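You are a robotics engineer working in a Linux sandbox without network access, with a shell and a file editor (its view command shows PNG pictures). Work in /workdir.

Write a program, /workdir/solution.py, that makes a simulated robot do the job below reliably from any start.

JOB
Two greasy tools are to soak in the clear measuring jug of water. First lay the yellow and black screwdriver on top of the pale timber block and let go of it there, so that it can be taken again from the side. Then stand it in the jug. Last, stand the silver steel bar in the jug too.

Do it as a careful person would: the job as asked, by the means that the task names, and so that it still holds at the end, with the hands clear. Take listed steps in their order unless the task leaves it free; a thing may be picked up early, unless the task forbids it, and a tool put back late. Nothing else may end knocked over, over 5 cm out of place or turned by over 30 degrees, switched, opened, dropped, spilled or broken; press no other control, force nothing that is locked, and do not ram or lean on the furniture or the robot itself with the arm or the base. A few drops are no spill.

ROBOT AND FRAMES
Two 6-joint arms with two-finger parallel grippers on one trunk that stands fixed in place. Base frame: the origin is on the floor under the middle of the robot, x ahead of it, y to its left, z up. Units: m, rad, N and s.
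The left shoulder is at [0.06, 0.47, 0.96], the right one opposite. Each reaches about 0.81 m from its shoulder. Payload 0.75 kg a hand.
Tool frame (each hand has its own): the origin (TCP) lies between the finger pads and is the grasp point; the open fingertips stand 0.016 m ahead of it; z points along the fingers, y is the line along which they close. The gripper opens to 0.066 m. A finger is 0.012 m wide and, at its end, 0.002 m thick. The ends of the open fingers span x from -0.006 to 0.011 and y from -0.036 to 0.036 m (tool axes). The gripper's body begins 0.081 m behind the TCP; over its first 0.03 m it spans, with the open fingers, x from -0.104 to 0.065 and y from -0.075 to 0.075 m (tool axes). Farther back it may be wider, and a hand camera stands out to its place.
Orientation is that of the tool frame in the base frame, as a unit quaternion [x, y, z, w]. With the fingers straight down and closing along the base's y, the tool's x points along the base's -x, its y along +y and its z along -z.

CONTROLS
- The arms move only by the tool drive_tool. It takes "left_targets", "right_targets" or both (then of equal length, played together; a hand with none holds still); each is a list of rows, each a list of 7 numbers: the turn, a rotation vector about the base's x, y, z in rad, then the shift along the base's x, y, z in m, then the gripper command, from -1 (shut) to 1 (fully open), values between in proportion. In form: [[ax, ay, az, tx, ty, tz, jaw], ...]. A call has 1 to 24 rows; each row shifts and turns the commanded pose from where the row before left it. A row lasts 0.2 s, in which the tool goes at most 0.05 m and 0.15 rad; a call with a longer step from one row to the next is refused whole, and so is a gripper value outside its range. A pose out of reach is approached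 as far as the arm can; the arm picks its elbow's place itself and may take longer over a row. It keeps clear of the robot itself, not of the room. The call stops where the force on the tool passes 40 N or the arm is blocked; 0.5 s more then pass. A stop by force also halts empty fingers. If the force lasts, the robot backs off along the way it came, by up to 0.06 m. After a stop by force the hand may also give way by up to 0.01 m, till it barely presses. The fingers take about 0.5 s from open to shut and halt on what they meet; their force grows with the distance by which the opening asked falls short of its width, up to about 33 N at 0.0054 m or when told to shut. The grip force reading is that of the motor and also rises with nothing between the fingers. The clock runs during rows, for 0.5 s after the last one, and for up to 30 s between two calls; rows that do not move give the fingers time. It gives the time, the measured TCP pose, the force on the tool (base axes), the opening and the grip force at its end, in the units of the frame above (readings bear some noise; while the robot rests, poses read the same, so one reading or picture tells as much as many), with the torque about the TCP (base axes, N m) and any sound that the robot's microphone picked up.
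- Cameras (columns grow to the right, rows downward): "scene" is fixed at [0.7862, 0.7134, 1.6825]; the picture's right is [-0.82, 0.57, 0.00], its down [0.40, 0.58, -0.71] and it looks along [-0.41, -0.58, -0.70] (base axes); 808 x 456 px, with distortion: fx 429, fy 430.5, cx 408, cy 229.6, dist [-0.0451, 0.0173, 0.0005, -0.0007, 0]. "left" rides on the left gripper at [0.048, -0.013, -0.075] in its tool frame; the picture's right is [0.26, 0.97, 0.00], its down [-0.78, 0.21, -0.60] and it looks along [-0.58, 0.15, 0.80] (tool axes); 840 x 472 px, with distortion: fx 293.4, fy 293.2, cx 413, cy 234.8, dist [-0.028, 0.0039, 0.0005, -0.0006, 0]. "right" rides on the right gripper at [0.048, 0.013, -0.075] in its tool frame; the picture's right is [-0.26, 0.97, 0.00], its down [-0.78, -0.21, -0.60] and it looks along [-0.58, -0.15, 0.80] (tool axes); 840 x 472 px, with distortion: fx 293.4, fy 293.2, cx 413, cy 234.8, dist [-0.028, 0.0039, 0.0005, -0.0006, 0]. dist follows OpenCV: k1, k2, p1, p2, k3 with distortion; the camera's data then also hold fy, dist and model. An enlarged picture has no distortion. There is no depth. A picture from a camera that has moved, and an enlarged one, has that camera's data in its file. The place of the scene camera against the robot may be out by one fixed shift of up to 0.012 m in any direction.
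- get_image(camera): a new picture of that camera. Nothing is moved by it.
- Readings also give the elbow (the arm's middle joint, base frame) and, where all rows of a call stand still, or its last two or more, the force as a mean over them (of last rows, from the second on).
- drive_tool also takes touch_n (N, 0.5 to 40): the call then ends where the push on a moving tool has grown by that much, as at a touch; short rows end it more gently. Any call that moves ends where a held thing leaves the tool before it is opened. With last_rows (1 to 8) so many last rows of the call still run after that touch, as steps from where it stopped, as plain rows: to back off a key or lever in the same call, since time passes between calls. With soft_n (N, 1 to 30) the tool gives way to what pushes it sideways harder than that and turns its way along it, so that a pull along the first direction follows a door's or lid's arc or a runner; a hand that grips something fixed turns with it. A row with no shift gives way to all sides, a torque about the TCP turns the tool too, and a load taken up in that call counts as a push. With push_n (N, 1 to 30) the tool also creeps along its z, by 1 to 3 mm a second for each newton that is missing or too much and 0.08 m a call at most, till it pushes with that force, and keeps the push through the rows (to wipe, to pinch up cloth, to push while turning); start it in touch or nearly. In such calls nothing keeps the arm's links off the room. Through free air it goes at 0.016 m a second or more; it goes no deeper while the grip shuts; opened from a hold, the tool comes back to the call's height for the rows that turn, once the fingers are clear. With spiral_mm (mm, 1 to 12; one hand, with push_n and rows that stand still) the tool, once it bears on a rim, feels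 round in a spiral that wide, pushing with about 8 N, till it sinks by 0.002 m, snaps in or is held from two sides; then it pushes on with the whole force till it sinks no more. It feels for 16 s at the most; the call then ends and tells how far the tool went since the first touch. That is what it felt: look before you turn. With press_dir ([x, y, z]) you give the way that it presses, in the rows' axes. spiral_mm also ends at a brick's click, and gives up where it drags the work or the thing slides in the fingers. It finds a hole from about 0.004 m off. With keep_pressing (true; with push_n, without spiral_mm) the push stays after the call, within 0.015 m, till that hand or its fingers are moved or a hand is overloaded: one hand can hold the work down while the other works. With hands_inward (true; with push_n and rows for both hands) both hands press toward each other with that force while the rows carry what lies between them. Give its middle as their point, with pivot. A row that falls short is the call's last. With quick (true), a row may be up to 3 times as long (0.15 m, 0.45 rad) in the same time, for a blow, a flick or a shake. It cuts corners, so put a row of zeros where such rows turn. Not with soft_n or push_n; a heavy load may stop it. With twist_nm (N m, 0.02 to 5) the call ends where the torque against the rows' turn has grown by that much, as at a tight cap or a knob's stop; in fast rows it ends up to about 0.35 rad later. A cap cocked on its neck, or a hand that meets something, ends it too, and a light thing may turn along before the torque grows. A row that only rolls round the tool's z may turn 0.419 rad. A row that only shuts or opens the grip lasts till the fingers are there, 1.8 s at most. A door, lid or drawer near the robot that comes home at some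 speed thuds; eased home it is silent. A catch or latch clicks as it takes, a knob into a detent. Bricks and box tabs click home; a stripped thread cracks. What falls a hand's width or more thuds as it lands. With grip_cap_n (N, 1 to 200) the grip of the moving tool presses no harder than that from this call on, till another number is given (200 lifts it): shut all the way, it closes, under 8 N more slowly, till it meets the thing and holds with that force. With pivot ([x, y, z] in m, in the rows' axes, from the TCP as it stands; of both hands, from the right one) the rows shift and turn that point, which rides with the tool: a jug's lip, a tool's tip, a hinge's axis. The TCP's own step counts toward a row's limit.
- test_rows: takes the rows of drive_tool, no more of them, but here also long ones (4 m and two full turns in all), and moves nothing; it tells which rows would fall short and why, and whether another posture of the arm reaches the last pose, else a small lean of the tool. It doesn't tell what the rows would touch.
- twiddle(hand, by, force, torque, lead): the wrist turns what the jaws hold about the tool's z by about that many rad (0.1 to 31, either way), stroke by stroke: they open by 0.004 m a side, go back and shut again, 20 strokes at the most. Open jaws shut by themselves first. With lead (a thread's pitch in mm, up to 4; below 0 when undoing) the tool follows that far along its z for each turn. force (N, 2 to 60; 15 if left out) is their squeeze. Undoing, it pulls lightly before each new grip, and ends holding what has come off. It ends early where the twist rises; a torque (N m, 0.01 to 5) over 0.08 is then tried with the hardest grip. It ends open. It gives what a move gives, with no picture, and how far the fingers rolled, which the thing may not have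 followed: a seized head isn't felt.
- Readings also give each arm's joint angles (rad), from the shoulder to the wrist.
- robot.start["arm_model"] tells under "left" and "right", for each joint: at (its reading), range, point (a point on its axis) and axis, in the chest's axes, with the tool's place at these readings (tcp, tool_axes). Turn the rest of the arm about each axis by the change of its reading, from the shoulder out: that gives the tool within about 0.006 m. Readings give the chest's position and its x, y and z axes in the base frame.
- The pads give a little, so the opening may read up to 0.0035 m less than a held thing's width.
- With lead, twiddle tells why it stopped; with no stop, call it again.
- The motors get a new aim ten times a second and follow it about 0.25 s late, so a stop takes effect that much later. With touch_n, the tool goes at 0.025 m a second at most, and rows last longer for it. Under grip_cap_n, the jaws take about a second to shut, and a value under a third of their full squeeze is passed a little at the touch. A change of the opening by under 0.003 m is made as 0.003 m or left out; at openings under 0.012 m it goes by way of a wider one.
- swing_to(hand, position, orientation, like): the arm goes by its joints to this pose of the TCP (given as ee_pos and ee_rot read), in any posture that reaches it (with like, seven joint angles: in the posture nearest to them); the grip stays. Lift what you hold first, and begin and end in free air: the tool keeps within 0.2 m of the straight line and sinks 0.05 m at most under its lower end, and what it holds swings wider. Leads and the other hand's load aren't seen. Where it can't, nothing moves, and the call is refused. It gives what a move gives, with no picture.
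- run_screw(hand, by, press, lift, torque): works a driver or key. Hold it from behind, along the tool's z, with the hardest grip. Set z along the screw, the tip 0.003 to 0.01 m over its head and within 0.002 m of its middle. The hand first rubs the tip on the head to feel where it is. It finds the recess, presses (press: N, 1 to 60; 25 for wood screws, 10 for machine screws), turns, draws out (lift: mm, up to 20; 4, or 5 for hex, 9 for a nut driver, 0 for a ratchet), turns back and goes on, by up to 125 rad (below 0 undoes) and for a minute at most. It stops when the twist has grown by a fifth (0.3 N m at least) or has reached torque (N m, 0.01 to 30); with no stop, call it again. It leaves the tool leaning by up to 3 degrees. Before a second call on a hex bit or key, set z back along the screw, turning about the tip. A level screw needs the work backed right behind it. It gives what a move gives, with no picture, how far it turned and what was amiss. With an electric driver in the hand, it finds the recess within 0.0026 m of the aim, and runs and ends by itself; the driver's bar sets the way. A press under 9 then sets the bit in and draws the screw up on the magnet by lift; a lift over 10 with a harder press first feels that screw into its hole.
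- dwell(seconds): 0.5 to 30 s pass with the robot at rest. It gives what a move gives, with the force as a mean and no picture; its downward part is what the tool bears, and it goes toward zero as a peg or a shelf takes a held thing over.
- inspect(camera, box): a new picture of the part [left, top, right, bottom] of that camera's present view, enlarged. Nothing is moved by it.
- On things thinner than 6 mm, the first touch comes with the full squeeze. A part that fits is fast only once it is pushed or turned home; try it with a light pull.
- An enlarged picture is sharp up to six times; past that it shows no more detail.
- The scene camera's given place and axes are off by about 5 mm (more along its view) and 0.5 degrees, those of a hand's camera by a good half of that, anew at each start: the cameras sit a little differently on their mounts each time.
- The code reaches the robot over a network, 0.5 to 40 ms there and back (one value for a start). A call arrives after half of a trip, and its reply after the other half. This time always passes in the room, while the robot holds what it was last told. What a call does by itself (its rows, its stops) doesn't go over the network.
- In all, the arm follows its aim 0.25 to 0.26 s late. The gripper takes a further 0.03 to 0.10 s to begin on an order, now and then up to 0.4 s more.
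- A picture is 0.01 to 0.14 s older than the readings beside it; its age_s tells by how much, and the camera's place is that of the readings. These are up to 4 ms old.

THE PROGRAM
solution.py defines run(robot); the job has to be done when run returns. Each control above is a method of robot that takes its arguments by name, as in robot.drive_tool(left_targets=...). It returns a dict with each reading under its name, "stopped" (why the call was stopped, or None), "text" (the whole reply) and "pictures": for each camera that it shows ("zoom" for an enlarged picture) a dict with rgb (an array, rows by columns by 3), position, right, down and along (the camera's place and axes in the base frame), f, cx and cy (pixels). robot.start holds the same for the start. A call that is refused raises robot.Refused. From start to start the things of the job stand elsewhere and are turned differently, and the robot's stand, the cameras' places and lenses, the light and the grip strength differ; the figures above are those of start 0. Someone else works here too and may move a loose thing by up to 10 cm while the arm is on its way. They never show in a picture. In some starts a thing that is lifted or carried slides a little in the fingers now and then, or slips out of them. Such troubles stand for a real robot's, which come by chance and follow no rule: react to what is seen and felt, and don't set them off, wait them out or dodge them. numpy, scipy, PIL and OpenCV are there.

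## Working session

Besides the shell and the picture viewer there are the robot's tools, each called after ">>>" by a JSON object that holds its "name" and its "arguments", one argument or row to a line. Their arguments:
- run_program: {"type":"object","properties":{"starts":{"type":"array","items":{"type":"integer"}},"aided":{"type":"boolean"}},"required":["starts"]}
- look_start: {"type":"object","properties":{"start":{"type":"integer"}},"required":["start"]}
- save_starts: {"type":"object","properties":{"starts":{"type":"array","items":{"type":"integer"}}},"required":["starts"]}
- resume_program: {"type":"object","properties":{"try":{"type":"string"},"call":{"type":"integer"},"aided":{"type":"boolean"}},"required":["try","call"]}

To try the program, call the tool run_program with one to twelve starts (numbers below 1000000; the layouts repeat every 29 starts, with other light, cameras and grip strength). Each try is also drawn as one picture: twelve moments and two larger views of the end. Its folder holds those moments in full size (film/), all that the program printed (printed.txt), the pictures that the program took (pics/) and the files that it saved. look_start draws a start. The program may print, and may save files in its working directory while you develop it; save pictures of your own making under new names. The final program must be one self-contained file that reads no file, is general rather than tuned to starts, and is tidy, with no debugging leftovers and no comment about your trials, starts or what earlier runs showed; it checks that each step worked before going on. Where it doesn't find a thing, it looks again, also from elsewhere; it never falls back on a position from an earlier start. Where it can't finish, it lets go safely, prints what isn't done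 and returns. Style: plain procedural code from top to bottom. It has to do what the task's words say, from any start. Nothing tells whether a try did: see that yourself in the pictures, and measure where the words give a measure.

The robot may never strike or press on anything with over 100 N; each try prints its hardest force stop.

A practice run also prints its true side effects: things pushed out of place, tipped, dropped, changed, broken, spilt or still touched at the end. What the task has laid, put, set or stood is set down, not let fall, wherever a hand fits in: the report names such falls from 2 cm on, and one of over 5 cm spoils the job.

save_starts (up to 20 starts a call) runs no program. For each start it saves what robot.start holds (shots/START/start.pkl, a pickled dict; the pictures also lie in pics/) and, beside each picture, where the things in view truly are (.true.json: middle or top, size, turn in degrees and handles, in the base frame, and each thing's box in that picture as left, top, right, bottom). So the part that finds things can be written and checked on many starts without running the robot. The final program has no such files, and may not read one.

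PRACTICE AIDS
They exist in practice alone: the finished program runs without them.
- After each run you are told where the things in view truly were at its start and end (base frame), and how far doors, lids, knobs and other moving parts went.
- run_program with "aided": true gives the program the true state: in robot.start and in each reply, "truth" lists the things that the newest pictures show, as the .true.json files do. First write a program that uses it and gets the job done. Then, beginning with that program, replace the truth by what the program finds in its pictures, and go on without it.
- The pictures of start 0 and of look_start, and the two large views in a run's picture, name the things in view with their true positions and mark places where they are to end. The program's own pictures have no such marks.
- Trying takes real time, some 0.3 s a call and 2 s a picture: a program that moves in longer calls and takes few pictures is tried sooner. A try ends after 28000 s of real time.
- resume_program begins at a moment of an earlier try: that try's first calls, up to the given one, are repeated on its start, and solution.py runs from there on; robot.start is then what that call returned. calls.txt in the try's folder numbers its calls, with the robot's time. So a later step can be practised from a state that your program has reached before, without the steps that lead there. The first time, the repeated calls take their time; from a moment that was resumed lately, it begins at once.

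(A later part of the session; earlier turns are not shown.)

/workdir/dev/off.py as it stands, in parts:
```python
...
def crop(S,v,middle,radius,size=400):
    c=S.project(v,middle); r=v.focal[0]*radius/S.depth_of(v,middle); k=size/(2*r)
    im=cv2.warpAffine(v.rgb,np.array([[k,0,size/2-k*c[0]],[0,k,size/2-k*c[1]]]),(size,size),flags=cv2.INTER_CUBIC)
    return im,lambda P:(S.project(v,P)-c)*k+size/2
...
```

>>> {"name": "run_program", "arguments": {
  "starts": [1012,1013,1014,1015,1016,1017,1018,1019,1020,1021,1022,1023]
}}

```text
start 1012: the program ran to its end; ended at 353 s after 171 calls; force stops 0; side effects: none; picture: runs/031_start1012/film.png
truly, at the start (base frame, m): cross screwdriver middle [0.398, 0.412, 0.875], turned 162.0 degrees; small pale timber block middle [0.335, 0.209, 0.92], turned 34.0 degrees; measuring jug middle [0.538, -0.17, 0.932], turned -71.0 degrees; extension bar middle [0.331, -0.248, 0.869], turned -143.0 degrees; line main switch middle [0.538, 0.142, 0.932], turned to 90.0 degrees (shut 0.0, open 90.0); counter zero button middle [0.532, 0.194, 0.929], slid to -0.0 (shut 0.0, open 0.004); jog button middle [0.532, 0.236, 0.929], slid to -0.0 (shut 0.0, open 0.004); conveyor stop button middle [0.532, 0.278, 0.929], slid to -0.0 (shut 0.0, open 0.004); conveyor start button middle [0.532, 0.32, 0.929], slid to -0.0 (shut 0.0, open 0.004); conveyor emergency stop middle [0.63, 0.142, 0.951], slid to 0.0 (shut 0.0, open 0.008)
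truly, at the end (base frame, m): cross screwdriver middle [0.522, -0.155, 0.951], turned -39.0 degrees; small pale timber block middle [0.335, 0.209, 0.92], turned 34.0 degrees; measuring jug middle [0.538, -0.17, 0.932], turned -71.0 degrees; extension bar middle [0.558, -0.148, 0.939], turned -116.0 degrees; conveyor start button middle [0.532, 0.32, 0.929], slid to -0.0 (shut 0.0, open 0.004); conveyor stop button middle [0.532, 0.278, 0.929], slid to -0.0 (shut 0.0, open 0.004); jog button middle [0.532, 0.236, 0.929], slid to -0.0 (shut 0.0, open 0.004)
truly, parts that move: line main switch turns from 0 (shut) to 90 (open) degrees: 90 at the start, 90 to 90 on the way, 90 at the end; counter zero button slides from 0 (shut) to 4 (open) mm: -0 at the start, -0 to -0 on the way, -0 at the end; jog button slides from 0 (shut) to 4 (open) mm: -0 at the start, -0 to -0 on the way, -0 at the end; conveyor stop button slides from 0 (shut) to 4 (open) mm: -0 at the start, -0 to -0 on the way, -0 at the end; conveyor start button slides from 0 (shut) to 4 (open) mm: -0 at the start, -0 to -0 on the way, -0 at the end; conveyor emergency stop slides from 0 (shut) to 8 (open) mm: 0 at the start, 0 to 0 on the way, 0 at the end; speed dial turns from 0 (shut) to 100 (open) degrees: 50 at the start, 50 to 50 on the way, 50 at the end; syringe plunger slides from 0 (shut) to 66 (open) mm: -0 at the start, -0 to -0 on the way, -0 at the end

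start 1013: the program ran to its end; ended at 514 s after 213 calls; force stops 0; side effects: none; picture: runs/031_start1013/film.png
truly, at the start (base frame, m): cross screwdriver middle [0.454, 0.338, 0.875], turned -60.0 degrees; small pale timber block middle [0.405, -0.036, 0.92], turned 100.0 degrees; measuring jug middle [0.691, -0.133, 0.932], turned -144.0 degrees; extension bar middle [0.394, -0.319, 0.869], turned -110.0 degrees
truly, at the end (base frame, m): cross screwdriver middle [0.686, -0.13, 0.951], turned 78.0 degrees; small pale timber block middle [0.405, -0.036, 0.92], turned 100.0 degrees; measuring jug middle [0.689, -0.131, 0.932], turned -147.0 degrees; extension bar middle [0.696, -0.106, 0.929], turned 4.0 degrees
truly, parts that move: conveyor start button slides from 0 (shut) to 4 (open) mm: -0 at the start, -0 to -0 on the way, -0 at the end; conveyor stop button slides from 0 (shut) to 4 (open) mm: -0 at the start, -0 to -0 on the way, -0 at the end; jog button slides from 0 (shut) to 4 (open) mm: -0 at the start, -0 to -0 on the way, -0 at the end; counter zero button slides from 0 (shut) to 4 (open) mm: -0 at the start, -0 to -0 on the way, -0 at the end; line main switch turns from 0 (shut) to 90 (open) degrees: 90 at the start, 90 to 90 on the way, 90 at the end; speed dial turns from 0 (shut) to 100 (open) degrees: 50 at the start, 50 to 50 on the way, 50 at the end; loading table right drawer slides from 0 (shut) to 340 (open) mm: 0 at the start, 0 to 0 on the way, 0 at the end; conveyor emergency stop slides from 0 (shut) to 8 (open) mm: 0 at the start, 0 to 0 on the way, 0 at the end

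start 1014: the program ran to its end; ended at 392 s after 172 calls; force stops 0; side effects: none; picture: runs/031_start1014/film.png
truly, at the start (base frame, m): cross screwdriver middle [0.409, 0.321, 0.875], turned 40.0 degrees; small pale timber block middle [0.34, 0.142, 0.92], turned 2.0 degrees; measuring jug middle [0.559, -0.112, 0.932], turned -53.0 degrees; extension bar middle [0.331, -0.176, 0.869], turned 145.0 degrees; counter zero button middle [0.532, 0.144, 0.929], slid to -0.0 (shut 0.0, open 0.004); line main switch middle [0.538, 0.092, 0.932], turned to 90.0 degrees (shut 0.0, open 90.0); jog button middle [0.532, 0.186, 0.929], slid to -0.0 (shut 0.0, open 0.004); conveyor stop button middle [0.532, 0.228, 0.929], slid to -0.0 (shut 0.0, open 0.004); conveyor start button middle [0.532, 0.27, 0.929], slid to -0.0 (shut 0.0, open 0.004); conveyor emergency stop middle [0.63, 0.092, 0.951], slid to 0.0 (shut 0.0, open 0.008); speed dial middle [0.617, 0.16, 0.933], turned to 50.0 degrees (shut 0.0, open 100.0)
truly, at the end (base frame, m): cross screwdriver middle [0.56, -0.102, 0.95], turned 157.0 degrees; small pale timber block middle [0.34, 0.142, 0.92], turned 2.0 degrees; measuring jug middle [0.559, -0.112, 0.932], turned -53.0 degrees; extension bar middle [0.555, -0.084, 0.93], turned 169.0 degrees; conveyor start button middle [0.532, 0.27, 0.929], slid to -0.0 (shut 0.0, open 0.004); conveyor stop button middle [0.532, 0.228, 0.929], slid to -0.0 (shut 0.0, open 0.004)
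truly, parts that move: counter zero button slides from 0 (shut) to 4 (open) mm: -0 at the start, -0 to -0 on the way, -0 at the end; line main switch turns from 0 (shut) to 90 (open) degrees: 90 at the start, 90 to 90 on the way, 90 at the end; jog button slides from 0 (shut) to 4 (open) mm: -0 at the start, -0 to -0 on the way, -0 at the end; conveyor stop button slides from 0 (shut) to 4 (open) mm: -0 at the start, -0 to -0 on the way, -0 at the end; conveyor start button slides from 0 (shut) to 4 (open) mm: -0 at the start, -0 to -0 on the way, -0 at the end; conveyor emergency stop slides from 0 (shut) to 8 (open) mm: 0 at the start, 0 to 0 on the way, 0 at the end; speed dial turns from 0 (shut) to 100 (open) degrees: 50 at the start, 50 to 50 on the way, 50 at the end; syringe plunger slides from 0 (shut) to 66 (open) mm: -0 at the start, -0 to -0 on the way, -0 at the end

start 1015: the program ran to its end; ended at 486 s after 227 calls; force stops 0; side effects: none; picture: runs/031_start1015/film.png
truly, at the start (base frame, m): cross screwdriver middle [0.505, 0.441, 0.875], turned -62.0 degrees; small pale timber block middle [0.353, 0.15, 0.92], turned -97.0 degrees; measuring jug middle [0.54, -0.005, 0.932], turned 74.0 degrees; extension bar middle [0.423, -0.23, 0.869], turned 161.0 degrees; counter zero button middle [0.582, 0.194, 0.929], slid to -0.0 (shut 0.0, open 0.004); jog button middle [0.582, 0.236, 0.929], slid to -0.0 (shut 0.0, open 0.004); conveyor stop button middle [0.582, 0.278, 0.929], slid to -0.0 (shut 0.0, open 0.004); line main switch middle [0.588, 0.142, 0.932], turned to 90.0 degrees (shut 0.0, open 90.0); conveyor start button middle [0.582, 0.32, 0.929], slid to -0.0 (shut 0.0, open 0.004)
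truly, at the end (base frame, m): cross screwdriver middle [0.539, -0.034, 0.949], turned 62.0 degrees; small pale timber block middle [0.353, 0.15, 0.92], turned -97.0 degrees; measuring jug middle [0.54, -0.005, 0.932], turned 74.0 degrees; extension bar middle [0.549, -0.007, 0.931], turned 142.0 degrees; conveyor start button middle [0.582, 0.32, 0.929], slid to -0.0 (shut 0.0, open 0.004); conveyor stop button middle [0.582, 0.278, 0.929], slid to -0.0 (shut 0.0, open 0.004)
truly, parts that move: counter zero button slides from 0 (shut) to 4 (open) mm: -0 at the start, -0 to -0 on the way, -0 at the end; jog button slides from 0 (shut) to 4 (open) mm: -0 at the start, -0 to -0 on the way, -0 at the end; conveyor stop button slides from 0 (shut) to 4 (open) mm: -0 at the start, -0 to -0 on the way, -0 at the end; line main switch turns from 0 (shut) to 90 (open) degrees: 90 at the start, 90 to 90 on the way, 90 at the end; conveyor start button slides from 0 (shut) to 4 (open) mm: -0 at the start, -0 to -0 on the way, -0 at the end; speed dial turns from 0 (shut) to 100 (open) degrees: 50 at the start, 50 to 50 on the way, 50 at the end; conveyor emergency stop slides from 0 (shut) to 8 (open) mm: 0 at the start, 0 to 0 on the way, 0 at the end; loading table right drawer slides from 0 (shut) to 340 (open) mm: 0 at the start, 0 to 0 on the way, 0 at the end

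start 1016: the program ran to its end; ended at 383 s after 168 calls; force stops 0; side effects: none; picture: runs/031_start1016/film.png
truly, at the start (base frame, m): cross screwdriver middle [0.38, 0.422, 0.875], turned -164.0 degrees; small pale timber block middle [0.34, 0.08, 0.92], turned -90.0 degrees; measuring jug middle [0.508, -0.045, 0.932], turned 110.0 degrees; extension bar middle [0.308, -0.148, 0.869], turned 82.0 degrees; jog button middle [0.582, 0.186, 0.929], slid to -0.0 (shut 0.0, open 0.004); conveyor stop button middle [0.582, 0.228, 0.929], slid to -0.0 (shut 0.0, open 0.004); counter zero button middle [0.582, 0.144, 0.929], slid to -0.0 (shut 0.0, open 0.004); conveyor start button middle [0.582, 0.27, 0.929], slid to -0.0 (shut 0.0, open 0.004); line main switch middle [0.588, 0.092, 0.932], turned to 90.0 degrees (shut 0.0, open 90.0); speed dial middle [0.667, 0.16, 0.933], turned to 50.0 degrees (shut 0.0, open 100.0)
truly, at the end (base frame, m): cross screwdriver middle [0.52, -0.066, 0.954], turned 68.0 degrees; small pale timber block middle [0.34, 0.08, 0.92], turned -90.0 degrees; measuring jug middle [0.508, -0.045, 0.932], turned 110.0 degrees; extension bar middle [0.524, -0.041, 0.932], turned 155.0 degrees; conveyor start button middle [0.582, 0.27, 0.929], slid to -0.0 (shut 0.0, open 0.004)
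truly, parts that move: jog button slides from 0 (shut) to 4 (open) mm: -0 at the start, -0 to -0 on the way, -0 at the end; conveyor stop button slides from 0 (shut) to 4 (open) mm: -0 at the start, -0 to -0 on the way, -0 at the end; counter zero button slides from 0 (shut) to 4 (open) mm: -0 at the start, -0 to -0 on the way, -0 at the end; conveyor start button slides from 0 (shut) to 4 (open) mm: -0 at the start, -0 to -0 on the way, -0 at the end; line main switch turns from 0 (shut) to 90 (open) degrees: 90 at the start, 90 to 90 on the way, 90 at the end; speed dial turns from 0 (shut) to 100 (open) degrees: 50 at the start, 50 to 50 on the way, 50 at the end; conveyor emergency stop slides from 0 (shut) to 8 (open) mm: 0 at the start, 0 to 0 on the way, 0 at the end; loading table right drawer slides from 0 (shut) to 340 (open) mm: 0 at the start, 0 to 0 on the way, 0 at the end

start 1017: the program ran to its end; ended at 474 s after 224 calls; force stops 0; side effects: none; picture: runs/031_start1017/film.png
truly, at the start (base frame, m): cross screwdriver middle [0.351, 0.388, 0.875], turned 71.0 degrees; small pale timber block middle [0.319, 0.128, 0.92], turned 156.0 degrees; measuring jug middle [0.569, -0.155, 0.932], turned -116.0 degrees; extension bar middle [0.268, -0.247, 0.869], turned 62.0 degrees; counter zero button middle [0.532, 0.144, 0.929], slid to -0.0 (shut 0.0, open 0.004); jog button middle [0.532, 0.186, 0.929], slid to -0.0 (shut 0.0, open 0.004); line main switch middle [0.538, 0.092, 0.932], turned to 90.0 degrees (shut 0.0, open 90.0); conveyor stop button middle [0.532, 0.228, 0.929], slid to -0.0 (shut 0.0, open 0.004); conveyor start button middle [0.532, 0.27, 0.929], slid to -0.0 (shut 0.0, open 0.004); speed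 dial middle [0.617, 0.16, 0.933], turned to 50.0 degrees (shut 0.0, open 100.0)
truly, at the end (base frame, m): cross screwdriver middle [0.575, -0.147, 0.954], turned 34.0 degrees; small pale timber block middle [0.319, 0.128, 0.92], turned 156.0 degrees; measuring jug middle [0.57, -0.155, 0.932], turned -116.0 degrees; extension bar middle [0.59, -0.134, 0.929], turned 135.0 degrees; conveyor start button middle [0.532, 0.27, 0.929], slid to -0.0 (shut 0.0, open 0.004); syringe plunger middle [0.633, 0.603, 0.876], slid to -0.0 (shut 0.0, open 0.066)
truly, parts that move: counter zero button slides from 0 (shut) to 4 (open) mm: -0 at the start, -0 to -0 on the way, -0 at the end; jog button slides from 0 (shut) to 4 (open) mm: -0 at the start, -0 to -0 on the way, -0 at the end; line main switch turns from 0 (shut) to 90 (open) degrees: 90 at the start, 90 to 90 on the way, 90 at the end; conveyor stop button slides from 0 (shut) to 4 (open) mm: -0 at the start, -0 to -0 on the way, -0 at the end; conveyor start button slides from 0 (shut) to 4 (open) mm: -0 at the start, -0 to -0 on the way, -0 at the end; speed dial turns from 0 (shut) to 100 (open) degrees: 50 at the start, 50 to 50 on the way, 50 at the end; syringe plunger slides from 0 (shut) to 66 (open) mm: -0 at the start, -0 to -0 on the way, -0 at the end; conveyor emergency stop slides from 0 (shut) to 8 (open) mm: 0 at the start, 0 to 0 on the way, 0 at the end

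start 1018: the program ran to its end; ended at 442 s after 189 calls; force stops 0; side effects: none; picture: runs/031_start1018/film.png
truly, at the start (base frame, m): cross screwdriver middle [0.558, 0.274, 0.875], turned -106.0 degrees; small pale timber block middle [0.373, 0.068, 0.92], turned 68.0 degrees; measuring jug middle [0.597, -0.147, 0.932], turned 38.0 degrees; extension bar middle [0.328, -0.202, 0.869], turned -75.0 degrees
truly, at the end (base frame, m): cross screwdriver middle [0.577, -0.143, 0.951], turned -8.0 degrees; small pale timber block middle [0.373, 0.068, 0.92], turned 68.0 degrees; measuring jug middle [0.596, -0.147, 0.932], turned 38.0 degrees; extension bar middle [0.601, -0.152, 0.93], turned -85.0 degrees
truly, parts that move: conveyor start button slides from 0 (shut) to 4 (open) mm: -0 at the start, -0 to -0 on the way, -0 at the end; conveyor stop button slides from 0 (shut) to 4 (open) mm: -0 at the start, -0 to -0 on the way, -0 at the end; jog button slides from 0 (shut) to 4 (open) mm: -0 at the start, -0 to -0 on the way, -0 at the end; counter zero button slides from 0 (shut) to 4 (open) mm: -0 at the start, -0 to -0 on the way, -0 at the end; line main switch turns from 0 (shut) to 90 (open) degrees: 90 at the start, 90 to 90 on the way, 90 at the end; loading table right drawer slides from 0 (shut) to 340 (open) mm: 0 at the start, 0 to 0 on the way, 0 at the end; speed dial turns from 0 (shut) to 100 (open) degrees: 50 at the start, 50 to 50 on the way, 50 at the end; conveyor emergency stop slides from 0 (shut) to 8 (open) mm: 0 at the start, 0 to 0 on the way, 0 at the end

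start 1019: the program ran to its end; ended at 441 s after 201 calls; force stops 0; side effects: none; picture: runs/031_start1019/film.png
truly, at the start (base frame, m): cross screwdriver middle [0.494, 0.426, 0.875], turned -125.0 degrees; small pale timber block middle [0.313, 0.047, 0.92], turned 100.0 degrees; measuring jug middle [0.538, -0.048, 0.932], turned 58.0 degrees; extension bar middle [0.482, -0.189, 0.869], turned -179.0 degrees; line main switch middle [0.588, 0.142, 0.932], turned to 90.0 degrees (shut 0.0, open 90.0); counter zero button middle [0.582, 0.194, 0.929], slid to -0.0 (shut 0.0, open 0.004); jog button middle [0.582, 0.236, 0.929], slid to -0.0 (shut 0.0, open 0.004); conveyor stop button middle [0.582, 0.278, 0.929], slid to -0.0 (shut 0.0, open 0.004)
truly, at the end (base frame, m): cross screwdriver middle [0.531, -0.073, 0.951], turned 46.0 degrees; small pale timber block middle [0.313, 0.047, 0.92], turned 100.0 degrees; measuring jug middle [0.538, -0.048, 0.932], turned 58.0 degrees; extension bar middle [0.543, -0.048, 0.929], turned 140.0 degrees; conveyor start button middle [0.582, 0.32, 0.929], slid to -0.0 (shut 0.0, open 0.004); conveyor stop button middle [0.582, 0.278, 0.929], slid to -0.0 (shut 0.0, open 0.004)
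truly, parts that move: line main switch turns from 0 (shut) to 90 (open) degrees: 90 at the start, 90 to 90 on the way, 90 at the end; counter zero button slides from 0 (shut) to 4 (open) mm: -0 at the start, -0 to -0 on the way, -0 at the end; jog button slides from 0 (shut) to 4 (open) mm: -0 at the start, -0 to -0 on the way, -0 at the end; conveyor stop button slides from 0 (shut) to 4 (open) mm: -0 at the start, -0 to -0 on the way, -0 at the end; conveyor start button slides from 0 (shut) to 4 (open) mm: -0 at the start, -0 to -0 on the way, -0 at the end; speed dial turns from 0 (shut) to 100 (open) degrees: 50 at the start, 50 to 50 on the way, 50 at the end; conveyor emergency stop slides from 0 (shut) to 8 (open) mm: 0 at the start, 0 to 0 on the way, 0 at the end; loading table right drawer slides from 0 (shut) to 340 (open) mm: 0 at the start, 0 to 0 on the way, 0 at the end

start 1020: the program ran to its end; ended at 325 s after 148 calls; force stops 0; side effects: none; picture: runs/031_start1020/film.png
truly, at the start (base frame, m): cross screwdriver middle [0.42, 0.439, 0.875], turned -24.0 degrees; small pale timber block middle [0.301, 0.043, 0.92], turned -90.0 degrees; measuring jug middle [0.492, -0.018, 0.932], turned 15.0 degrees; extension bar middle [0.276, -0.277, 0.869], turned 164.0 degrees; jog button middle [0.532, 0.186, 0.929], slid to -0.0 (shut 0.0, open 0.004); conveyor stop button middle [0.532, 0.228, 0.929], slid to -0.0 (shut 0.0, open 0.004); counter zero button middle [0.532, 0.144, 0.929], slid to -0.0 (shut 0.0, open 0.004); conveyor start button middle [0.532, 0.27, 0.929], slid to -0.0 (shut 0.0, open 0.004); line main switch middle [0.538, 0.092, 0.932], turned to 90.0 degrees (shut 0.0, open 90.0); speed dial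 middle [0.617, 0.16, 0.933], turned to 50.0 degrees (shut 0.0, open 100.0); conveyor emergency stop middle [0.63, 0.092, 0.951], slid to 0.0 (shut 0.0, open 0.008)
truly, at the end (base frame, m): cross screwdriver middle [0.501, -0.043, 0.964], turned 134.0 degrees; small pale timber block middle [0.301, 0.043, 0.92], turned -90.0 degrees; measuring jug middle [0.492, -0.018, 0.932], turned 15.0 degrees; extension bar middle [0.493, 0.001, 0.938], turned -147.0 degrees; conveyor start button middle [0.532, 0.27, 0.929], slid to -0.0 (shut 0.0, open 0.004); conveyor stop button middle [0.532, 0.228, 0.929], slid to -0.0 (shut 0.0, open 0.004)
truly, parts that move: jog button slides from 0 (shut) to 4 (open) mm: -0 at the start, -0 to -0 on the way, -0 at the end; conveyor stop button slides from 0 (shut) to 4 (open) mm: -0 at the start, -0 to -0 on the way, -0 at the end; counter zero button slides from 0 (shut) to 4 (open) mm: -0 at the start, -0 to -0 on the way, -0 at the end; conveyor start button slides from 0 (shut) to 4 (open) mm: -0 at the start, -0 to -0 on the way, -0 at the end; line main switch turns from 0 (shut) to 90 (open) degrees: 90 at the start, 90 to 90 on the way, 90 at the end; speed dial turns from 0 (shut) to 100 (open) degrees: 50 at the start, 50 to 50 on the way, 50 at the end; conveyor emergency stop slides from 0 (shut) to 8 (open) mm: 0 at the start, 0 to 0 on the way, 0 at the end; syringe plunger slides from 0 (shut) to 66 (open) mm: -0 at the start, -0 to -0 on the way, -0 at the end

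start 1021: the program ran to its end; ended at 387 s after 183 calls; force stops 0; side effects: none; picture: runs/031_start1021/film.png
truly, at the start (base frame, m): cross screwdriver middle [0.368, 0.228, 0.875], turned -171.0 degrees; small pale timber block middle [0.331, 0.075, 0.92], turned 5.0 degrees; measuring jug middle [0.581, -0.203, 0.932], turned 81.0 degrees; extension bar middle [0.302, -0.283, 0.869], turned 127.0 degrees; conveyor start button middle [0.532, 0.22, 0.929], slid to -0.0 (shut 0.0, open 0.004); line main switch middle [0.538, 0.042, 0.932], turned to 90.0 degrees (shut 0.0, open 90.0)
truly, at the end (base frame, m): cross screwdriver middle [0.578, -0.255, 0.96], turned 52.0 degrees; small pale timber block middle [0.331, 0.075, 0.92], turned 5.0 degrees; measuring jug middle [0.581, -0.203, 0.932], turned 81.0 degrees; extension bar middle [0.563, -0.213, 0.934], turned -170.0 degrees
truly, parts that move: conveyor start button slides from 0 (shut) to 4 (open) mm: -0 at the start, -0 to -0 on the way, -0 at the end; line main switch turns from 0 (shut) to 90 (open) degrees: 90 at the start, 90 to 90 on the way, 90 at the end; syringe plunger slides from 0 (shut) to 66 (open) mm: -0 at the start, -0 to -0 on the way, -0 at the end; conveyor stop button slides from 0 (shut) to 4 (open) mm: -0 at the start, -0 to -0 on the way, -0 at the end; jog button slides from 0 (shut) to 4 (open) mm: -0 at the start, -0 to -0 on the way, -0 at the end; counter zero button slides from 0 (shut) to 4 (open) mm: -0 at the start, -0 to -0 on the way, -0 at the end; speed dial turns from 0 (shut) to 100 (open) degrees: 50 at the start, 50 to 50 on the way, 50 at the end; conveyor emergency stop slides from 0 (shut) to 8 (open) mm: 0 at the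 start, 0 to 0 on the way, 0 at the end

start 1022: the program ran to its end; ended at 550 s after 241 calls; force stops 0; side effects: none; picture: runs/031_start1022/film.png
truly, at the start (base frame, m): cross screwdriver middle [0.426, 0.346, 0.875], turned 112.0 degrees; small pale timber block middle [0.302, 0.102, 0.92], turned 6.0 degrees; measuring jug middle [0.407, -0.137, 0.932], turned -59.0 degrees; extension bar middle [0.308, -0.294, 0.869], turned -6.0 degrees; line main switch middle [0.538, 0.042, 0.932], turned to 90.0 degrees (shut 0.0, open 90.0); conveyor start button middle [0.532, 0.22, 0.929], slid to -0.0 (shut 0.0, open 0.004); counter zero button middle [0.532, 0.094, 0.929], slid to -0.0 (shut 0.0, open 0.004)
truly, at the end (base frame, m): cross screwdriver middle [0.425, -0.127, 0.964], turned 150.0 degrees; small pale timber block middle [0.302, 0.102, 0.92], turned 6.0 degrees; measuring jug middle [0.406, -0.136, 0.932], turned -59.0 degrees; extension bar middle [0.391, -0.102, 0.937], turned -85.0 degrees
truly, parts that move: line main switch turns from 0 (shut) to 90 (open) degrees: 90 at the start, 90 to 90 on the way, 90 at the end; conveyor start button slides from 0 (shut) to 4 (open) mm: -0 at the start, -0 to -0 on the way, -0 at the end; counter zero button slides from 0 (shut) to 4 (open) mm: -0 at the start, -0 to -0 on the way, -0 at the end; syringe plunger slides from 0 (shut) to 66 (open) mm: -0 at the start, -0 to -0 on the way, -0 at the end; conveyor stop button slides from 0 (shut) to 4 (open) mm: -0 at the start, -0 to -0 on the way, -0 at the end; jog button slides from 0 (shut) to 4 (open) mm: -0 at the start, -0 to -0 on the way, -0 at the end; speed dial turns from 0 (shut) to 100 (open) degrees: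 50 at the start, 50 to 50 on the way, 50 at the end; loading table right drawer slides from 0 (shut) to 340 (open) mm: 0 at the start, 0 to 0 on the way, 0 at the end

start 1023: the program ran to its end; ended at 353 s after 155 calls; force stops 0; side effects: none; picture: runs/031_start1023/film.png
truly, at the start (base frame, m): cross screwdriver middle [0.524, 0.447, 0.875], turned -59.0 degrees; small pale timber block middle [0.297, 0.105, 0.92], turned 92.0 degrees; measuring jug middle [0.531, -0.017, 0.932], turned -72.0 degrees; extension bar middle [0.307, -0.15, 0.869], turned 126.0 degrees; jog button middle [0.582, 0.236, 0.929], slid to -0.0 (shut 0.0, open 0.004); counter zero button middle [0.582, 0.194, 0.929], slid to -0.0 (shut 0.0, open 0.004); conveyor stop button middle [0.582, 0.278, 0.929], slid to -0.0 (shut 0.0, open 0.004); line main switch middle [0.588, 0.142, 0.932], turned to 90.0 degrees (shut 0.0, open 90.0); conveyor start button middle [0.582, 0.32, 0.929], slid to -0.0 (shut 0.0, open 0.004)
truly, at the end (base frame, m): cross screwdriver middle [0.533, -0.033, 0.961], turned 76.0 degrees; small pale timber block middle [0.297, 0.105, 0.92], turned 92.0 degrees; measuring jug middle [0.531, -0.017, 0.932], turned -72.0 degrees; extension bar middle [0.542, 0.017, 0.938], turned -159.0 degrees; conveyor start button middle [0.582, 0.32, 0.929], slid to -0.0 (shut 0.0, open 0.004); conveyor stop button middle [0.582, 0.278, 0.929], slid to -0.0 (shut 0.0, open 0.004)
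truly, parts that move: jog button slides from 0 (shut) to 4 (open) mm: -0 at the start, -0 to -0 on the way, -0 at the end; counter zero button slides from 0 (shut) to 4 (open) mm: -0 at the start, -0 to -0 on the way, -0 at the end; conveyor stop button slides from 0 (shut) to 4 (open) mm: -0 at the start, -0 to -0 on the way, -0 at the end; line main switch turns from 0 (shut) to 90 (open) degrees: 90 at the start, 90 to 90 on the way, 90 at the end; conveyor start button slides from 0 (shut) to 4 (open) mm: -0 at the start, -0 to -0 on the way, -0 at the end; loading table right drawer slides from 0 (shut) to 340 (open) mm: 0 at the start, 0 to 0 on the way, 0 at the end; conveyor emergency stop slides from 0 (shut) to 8 (open) mm: 0 at the start, 0 to 0 on the way, 0 at the end; speed dial turns from 0 (shut) to 100 (open) degrees: 50 at the start, 50 to 50 on the way, 50 at the end
```

```bash
cd /workdir && cat runs/031_*/printed.txt | head; ls runs/031_start1013/film; cat > dev/ends.py <<'E'
import sys, glob, os
from PIL import Image, ImageDraw
runs = sys.argv[1:]
cols = 6; w, h = 260, 260
S = Image.new("RGB", (cols * w, ((len(runs) - 1) // cols + 1) * h))
for k, r in enumerate(runs):
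    f = sorted(glob.glob(r + "/pics/*_zoom.png"))[-1]
    im = Image.open(f).convert("RGB")
    s = min(im.size); im = im.crop(((im.width - s) // 2, (im.height - s) // 2, (im.width + s) // 2, (im.height + s) // 2)).resize((w, h))
    ImageDraw.Draw(im).text((3, 3), r[-9:], fill="red")
    S.paste(im, (k % cols * w, k // cols * h))
if os.path.exists("pics/a.png"): os.remove("pics/a.png")
S.save("pics/a.png")
E
python dev/ends.py runs/027_* runs/031_*
```

```text
00_0s.png
01_20s.png
02_52s.png
03_66s.png
04_101s.png
05_134s.png
06_173s.png
07_220s.png
08_278s.png
09_333s.png
10_412s.png
11_514s.png
```

View /workdir/pics/a.png

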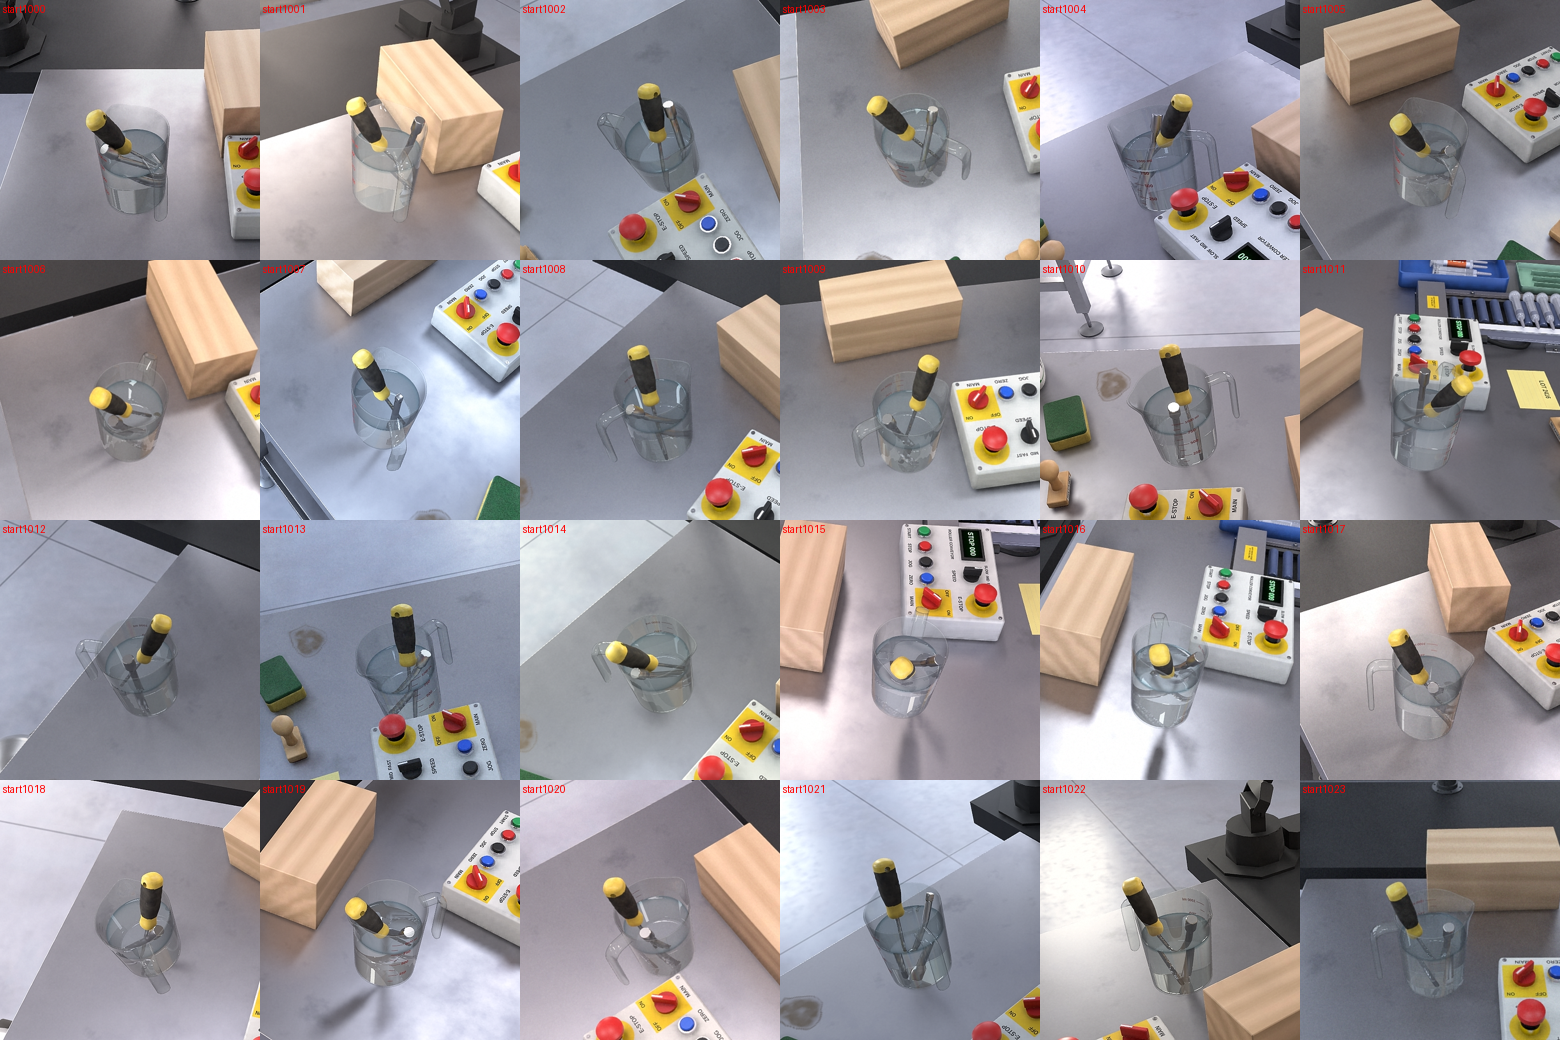

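```bash
cd /workdir && cat > dev/blocks.py <<'E'
import sys, glob, os, re
from PIL import Image, ImageDraw
runs = sys.argv[1:]
cols = 6; w, h = 260, 220
S = Image.new("RGB", (cols * w, ((len(runs) - 1) // cols + 1) * h))
for k, r in enumerate(runs):
    calls = "".join({"drive_tool": "d", "inspect": "I", "get_image": "g", "swing_to": "s", "dwell": "W"}[l.split()[3]] for l in open(r + "/calls.txt") if len(l.split()) >= 4)
    zooms = sorted(glob.glob(r + "/pics/*_zoom.png"))
    m = re.search("II[ds]{3,}g?I", calls)
    n = calls[:m.end()].count("I")
    print(r, len(zooms), calls.count("I"), "troubles", calls.count("W"), "set downs", len(re.findall("II[ds]{3,}", calls)))
    im = Image.open(zooms[n - 1]).convert("RGB")
    s = min(im.size); sw = s * w // h; im = im.crop(((im.width - sw) // 2, (im.height - s) // 2, (im.width + sw) // 2, (im.height + s) // 2)).resize((w, h))
    ImageDraw.Draw(im).text((3, 3), r[-9:], fill="red")
    S.paste(im, (k % cols * w, k // cols * h))
if os.path.exists("pics/a.png"): os.remove("pics/a.png")
S.save("pics/a.png")
E
python dev/blocks.py runs/027_* runs/031_*
```

```text
runs/027_start1000 37 37 troubles 0 set downs 4
runs/027_start1001 30 30 troubles 2 set downs 4
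runs/027_start1002 25 25 troubles 1 set downs 3
runs/027_start1003 23 23 troubles 0 set downs 3
runs/027_start1004 22 22 troubles 0 set downs 3
runs/027_start1005 34 34 troubles 1 set downs 4
runs/027_start1006 22 22 troubles 0 set downs 3
runs/027_start1007 26 26 troubles 1 set downs 3
runs/027_start1008 22 22 troubles 0 set downs 3
runs/027_start1009 26 26 troubles 1 set downs 3
runs/027_start1010 22 22 troubles 0 set downs 3
runs/027_start1011 55 55 troubles 3 set downs 4
runs/031_start1012 26 26 troubles 1 set downs 3
runs/031_start1013 29 29 troubles 1 set downs 4
runs/031_start1014 25 25 troubles 1 set downs 3
runs/031_start1015 36 36 troubles 2 set downs 4
runs/031_start1016 23 23 troubles 1 set downs 3
runs/031_start1017 31 31 troubles 2 set downs 3
runs/031_start1018 31 31 troubles 0 set downs 4
runs/031_start1019 31 31 troubles 1 set downs 4
runs/031_start1020 22 22 troubles 0 set downs 3
runs/031_start1021 26 26 troubles 1 set downs 3
runs/031_start1022 41 41 troubles 1 set downs 5
runs/031_start1023 23 23 troubles 0 set downs 3
```

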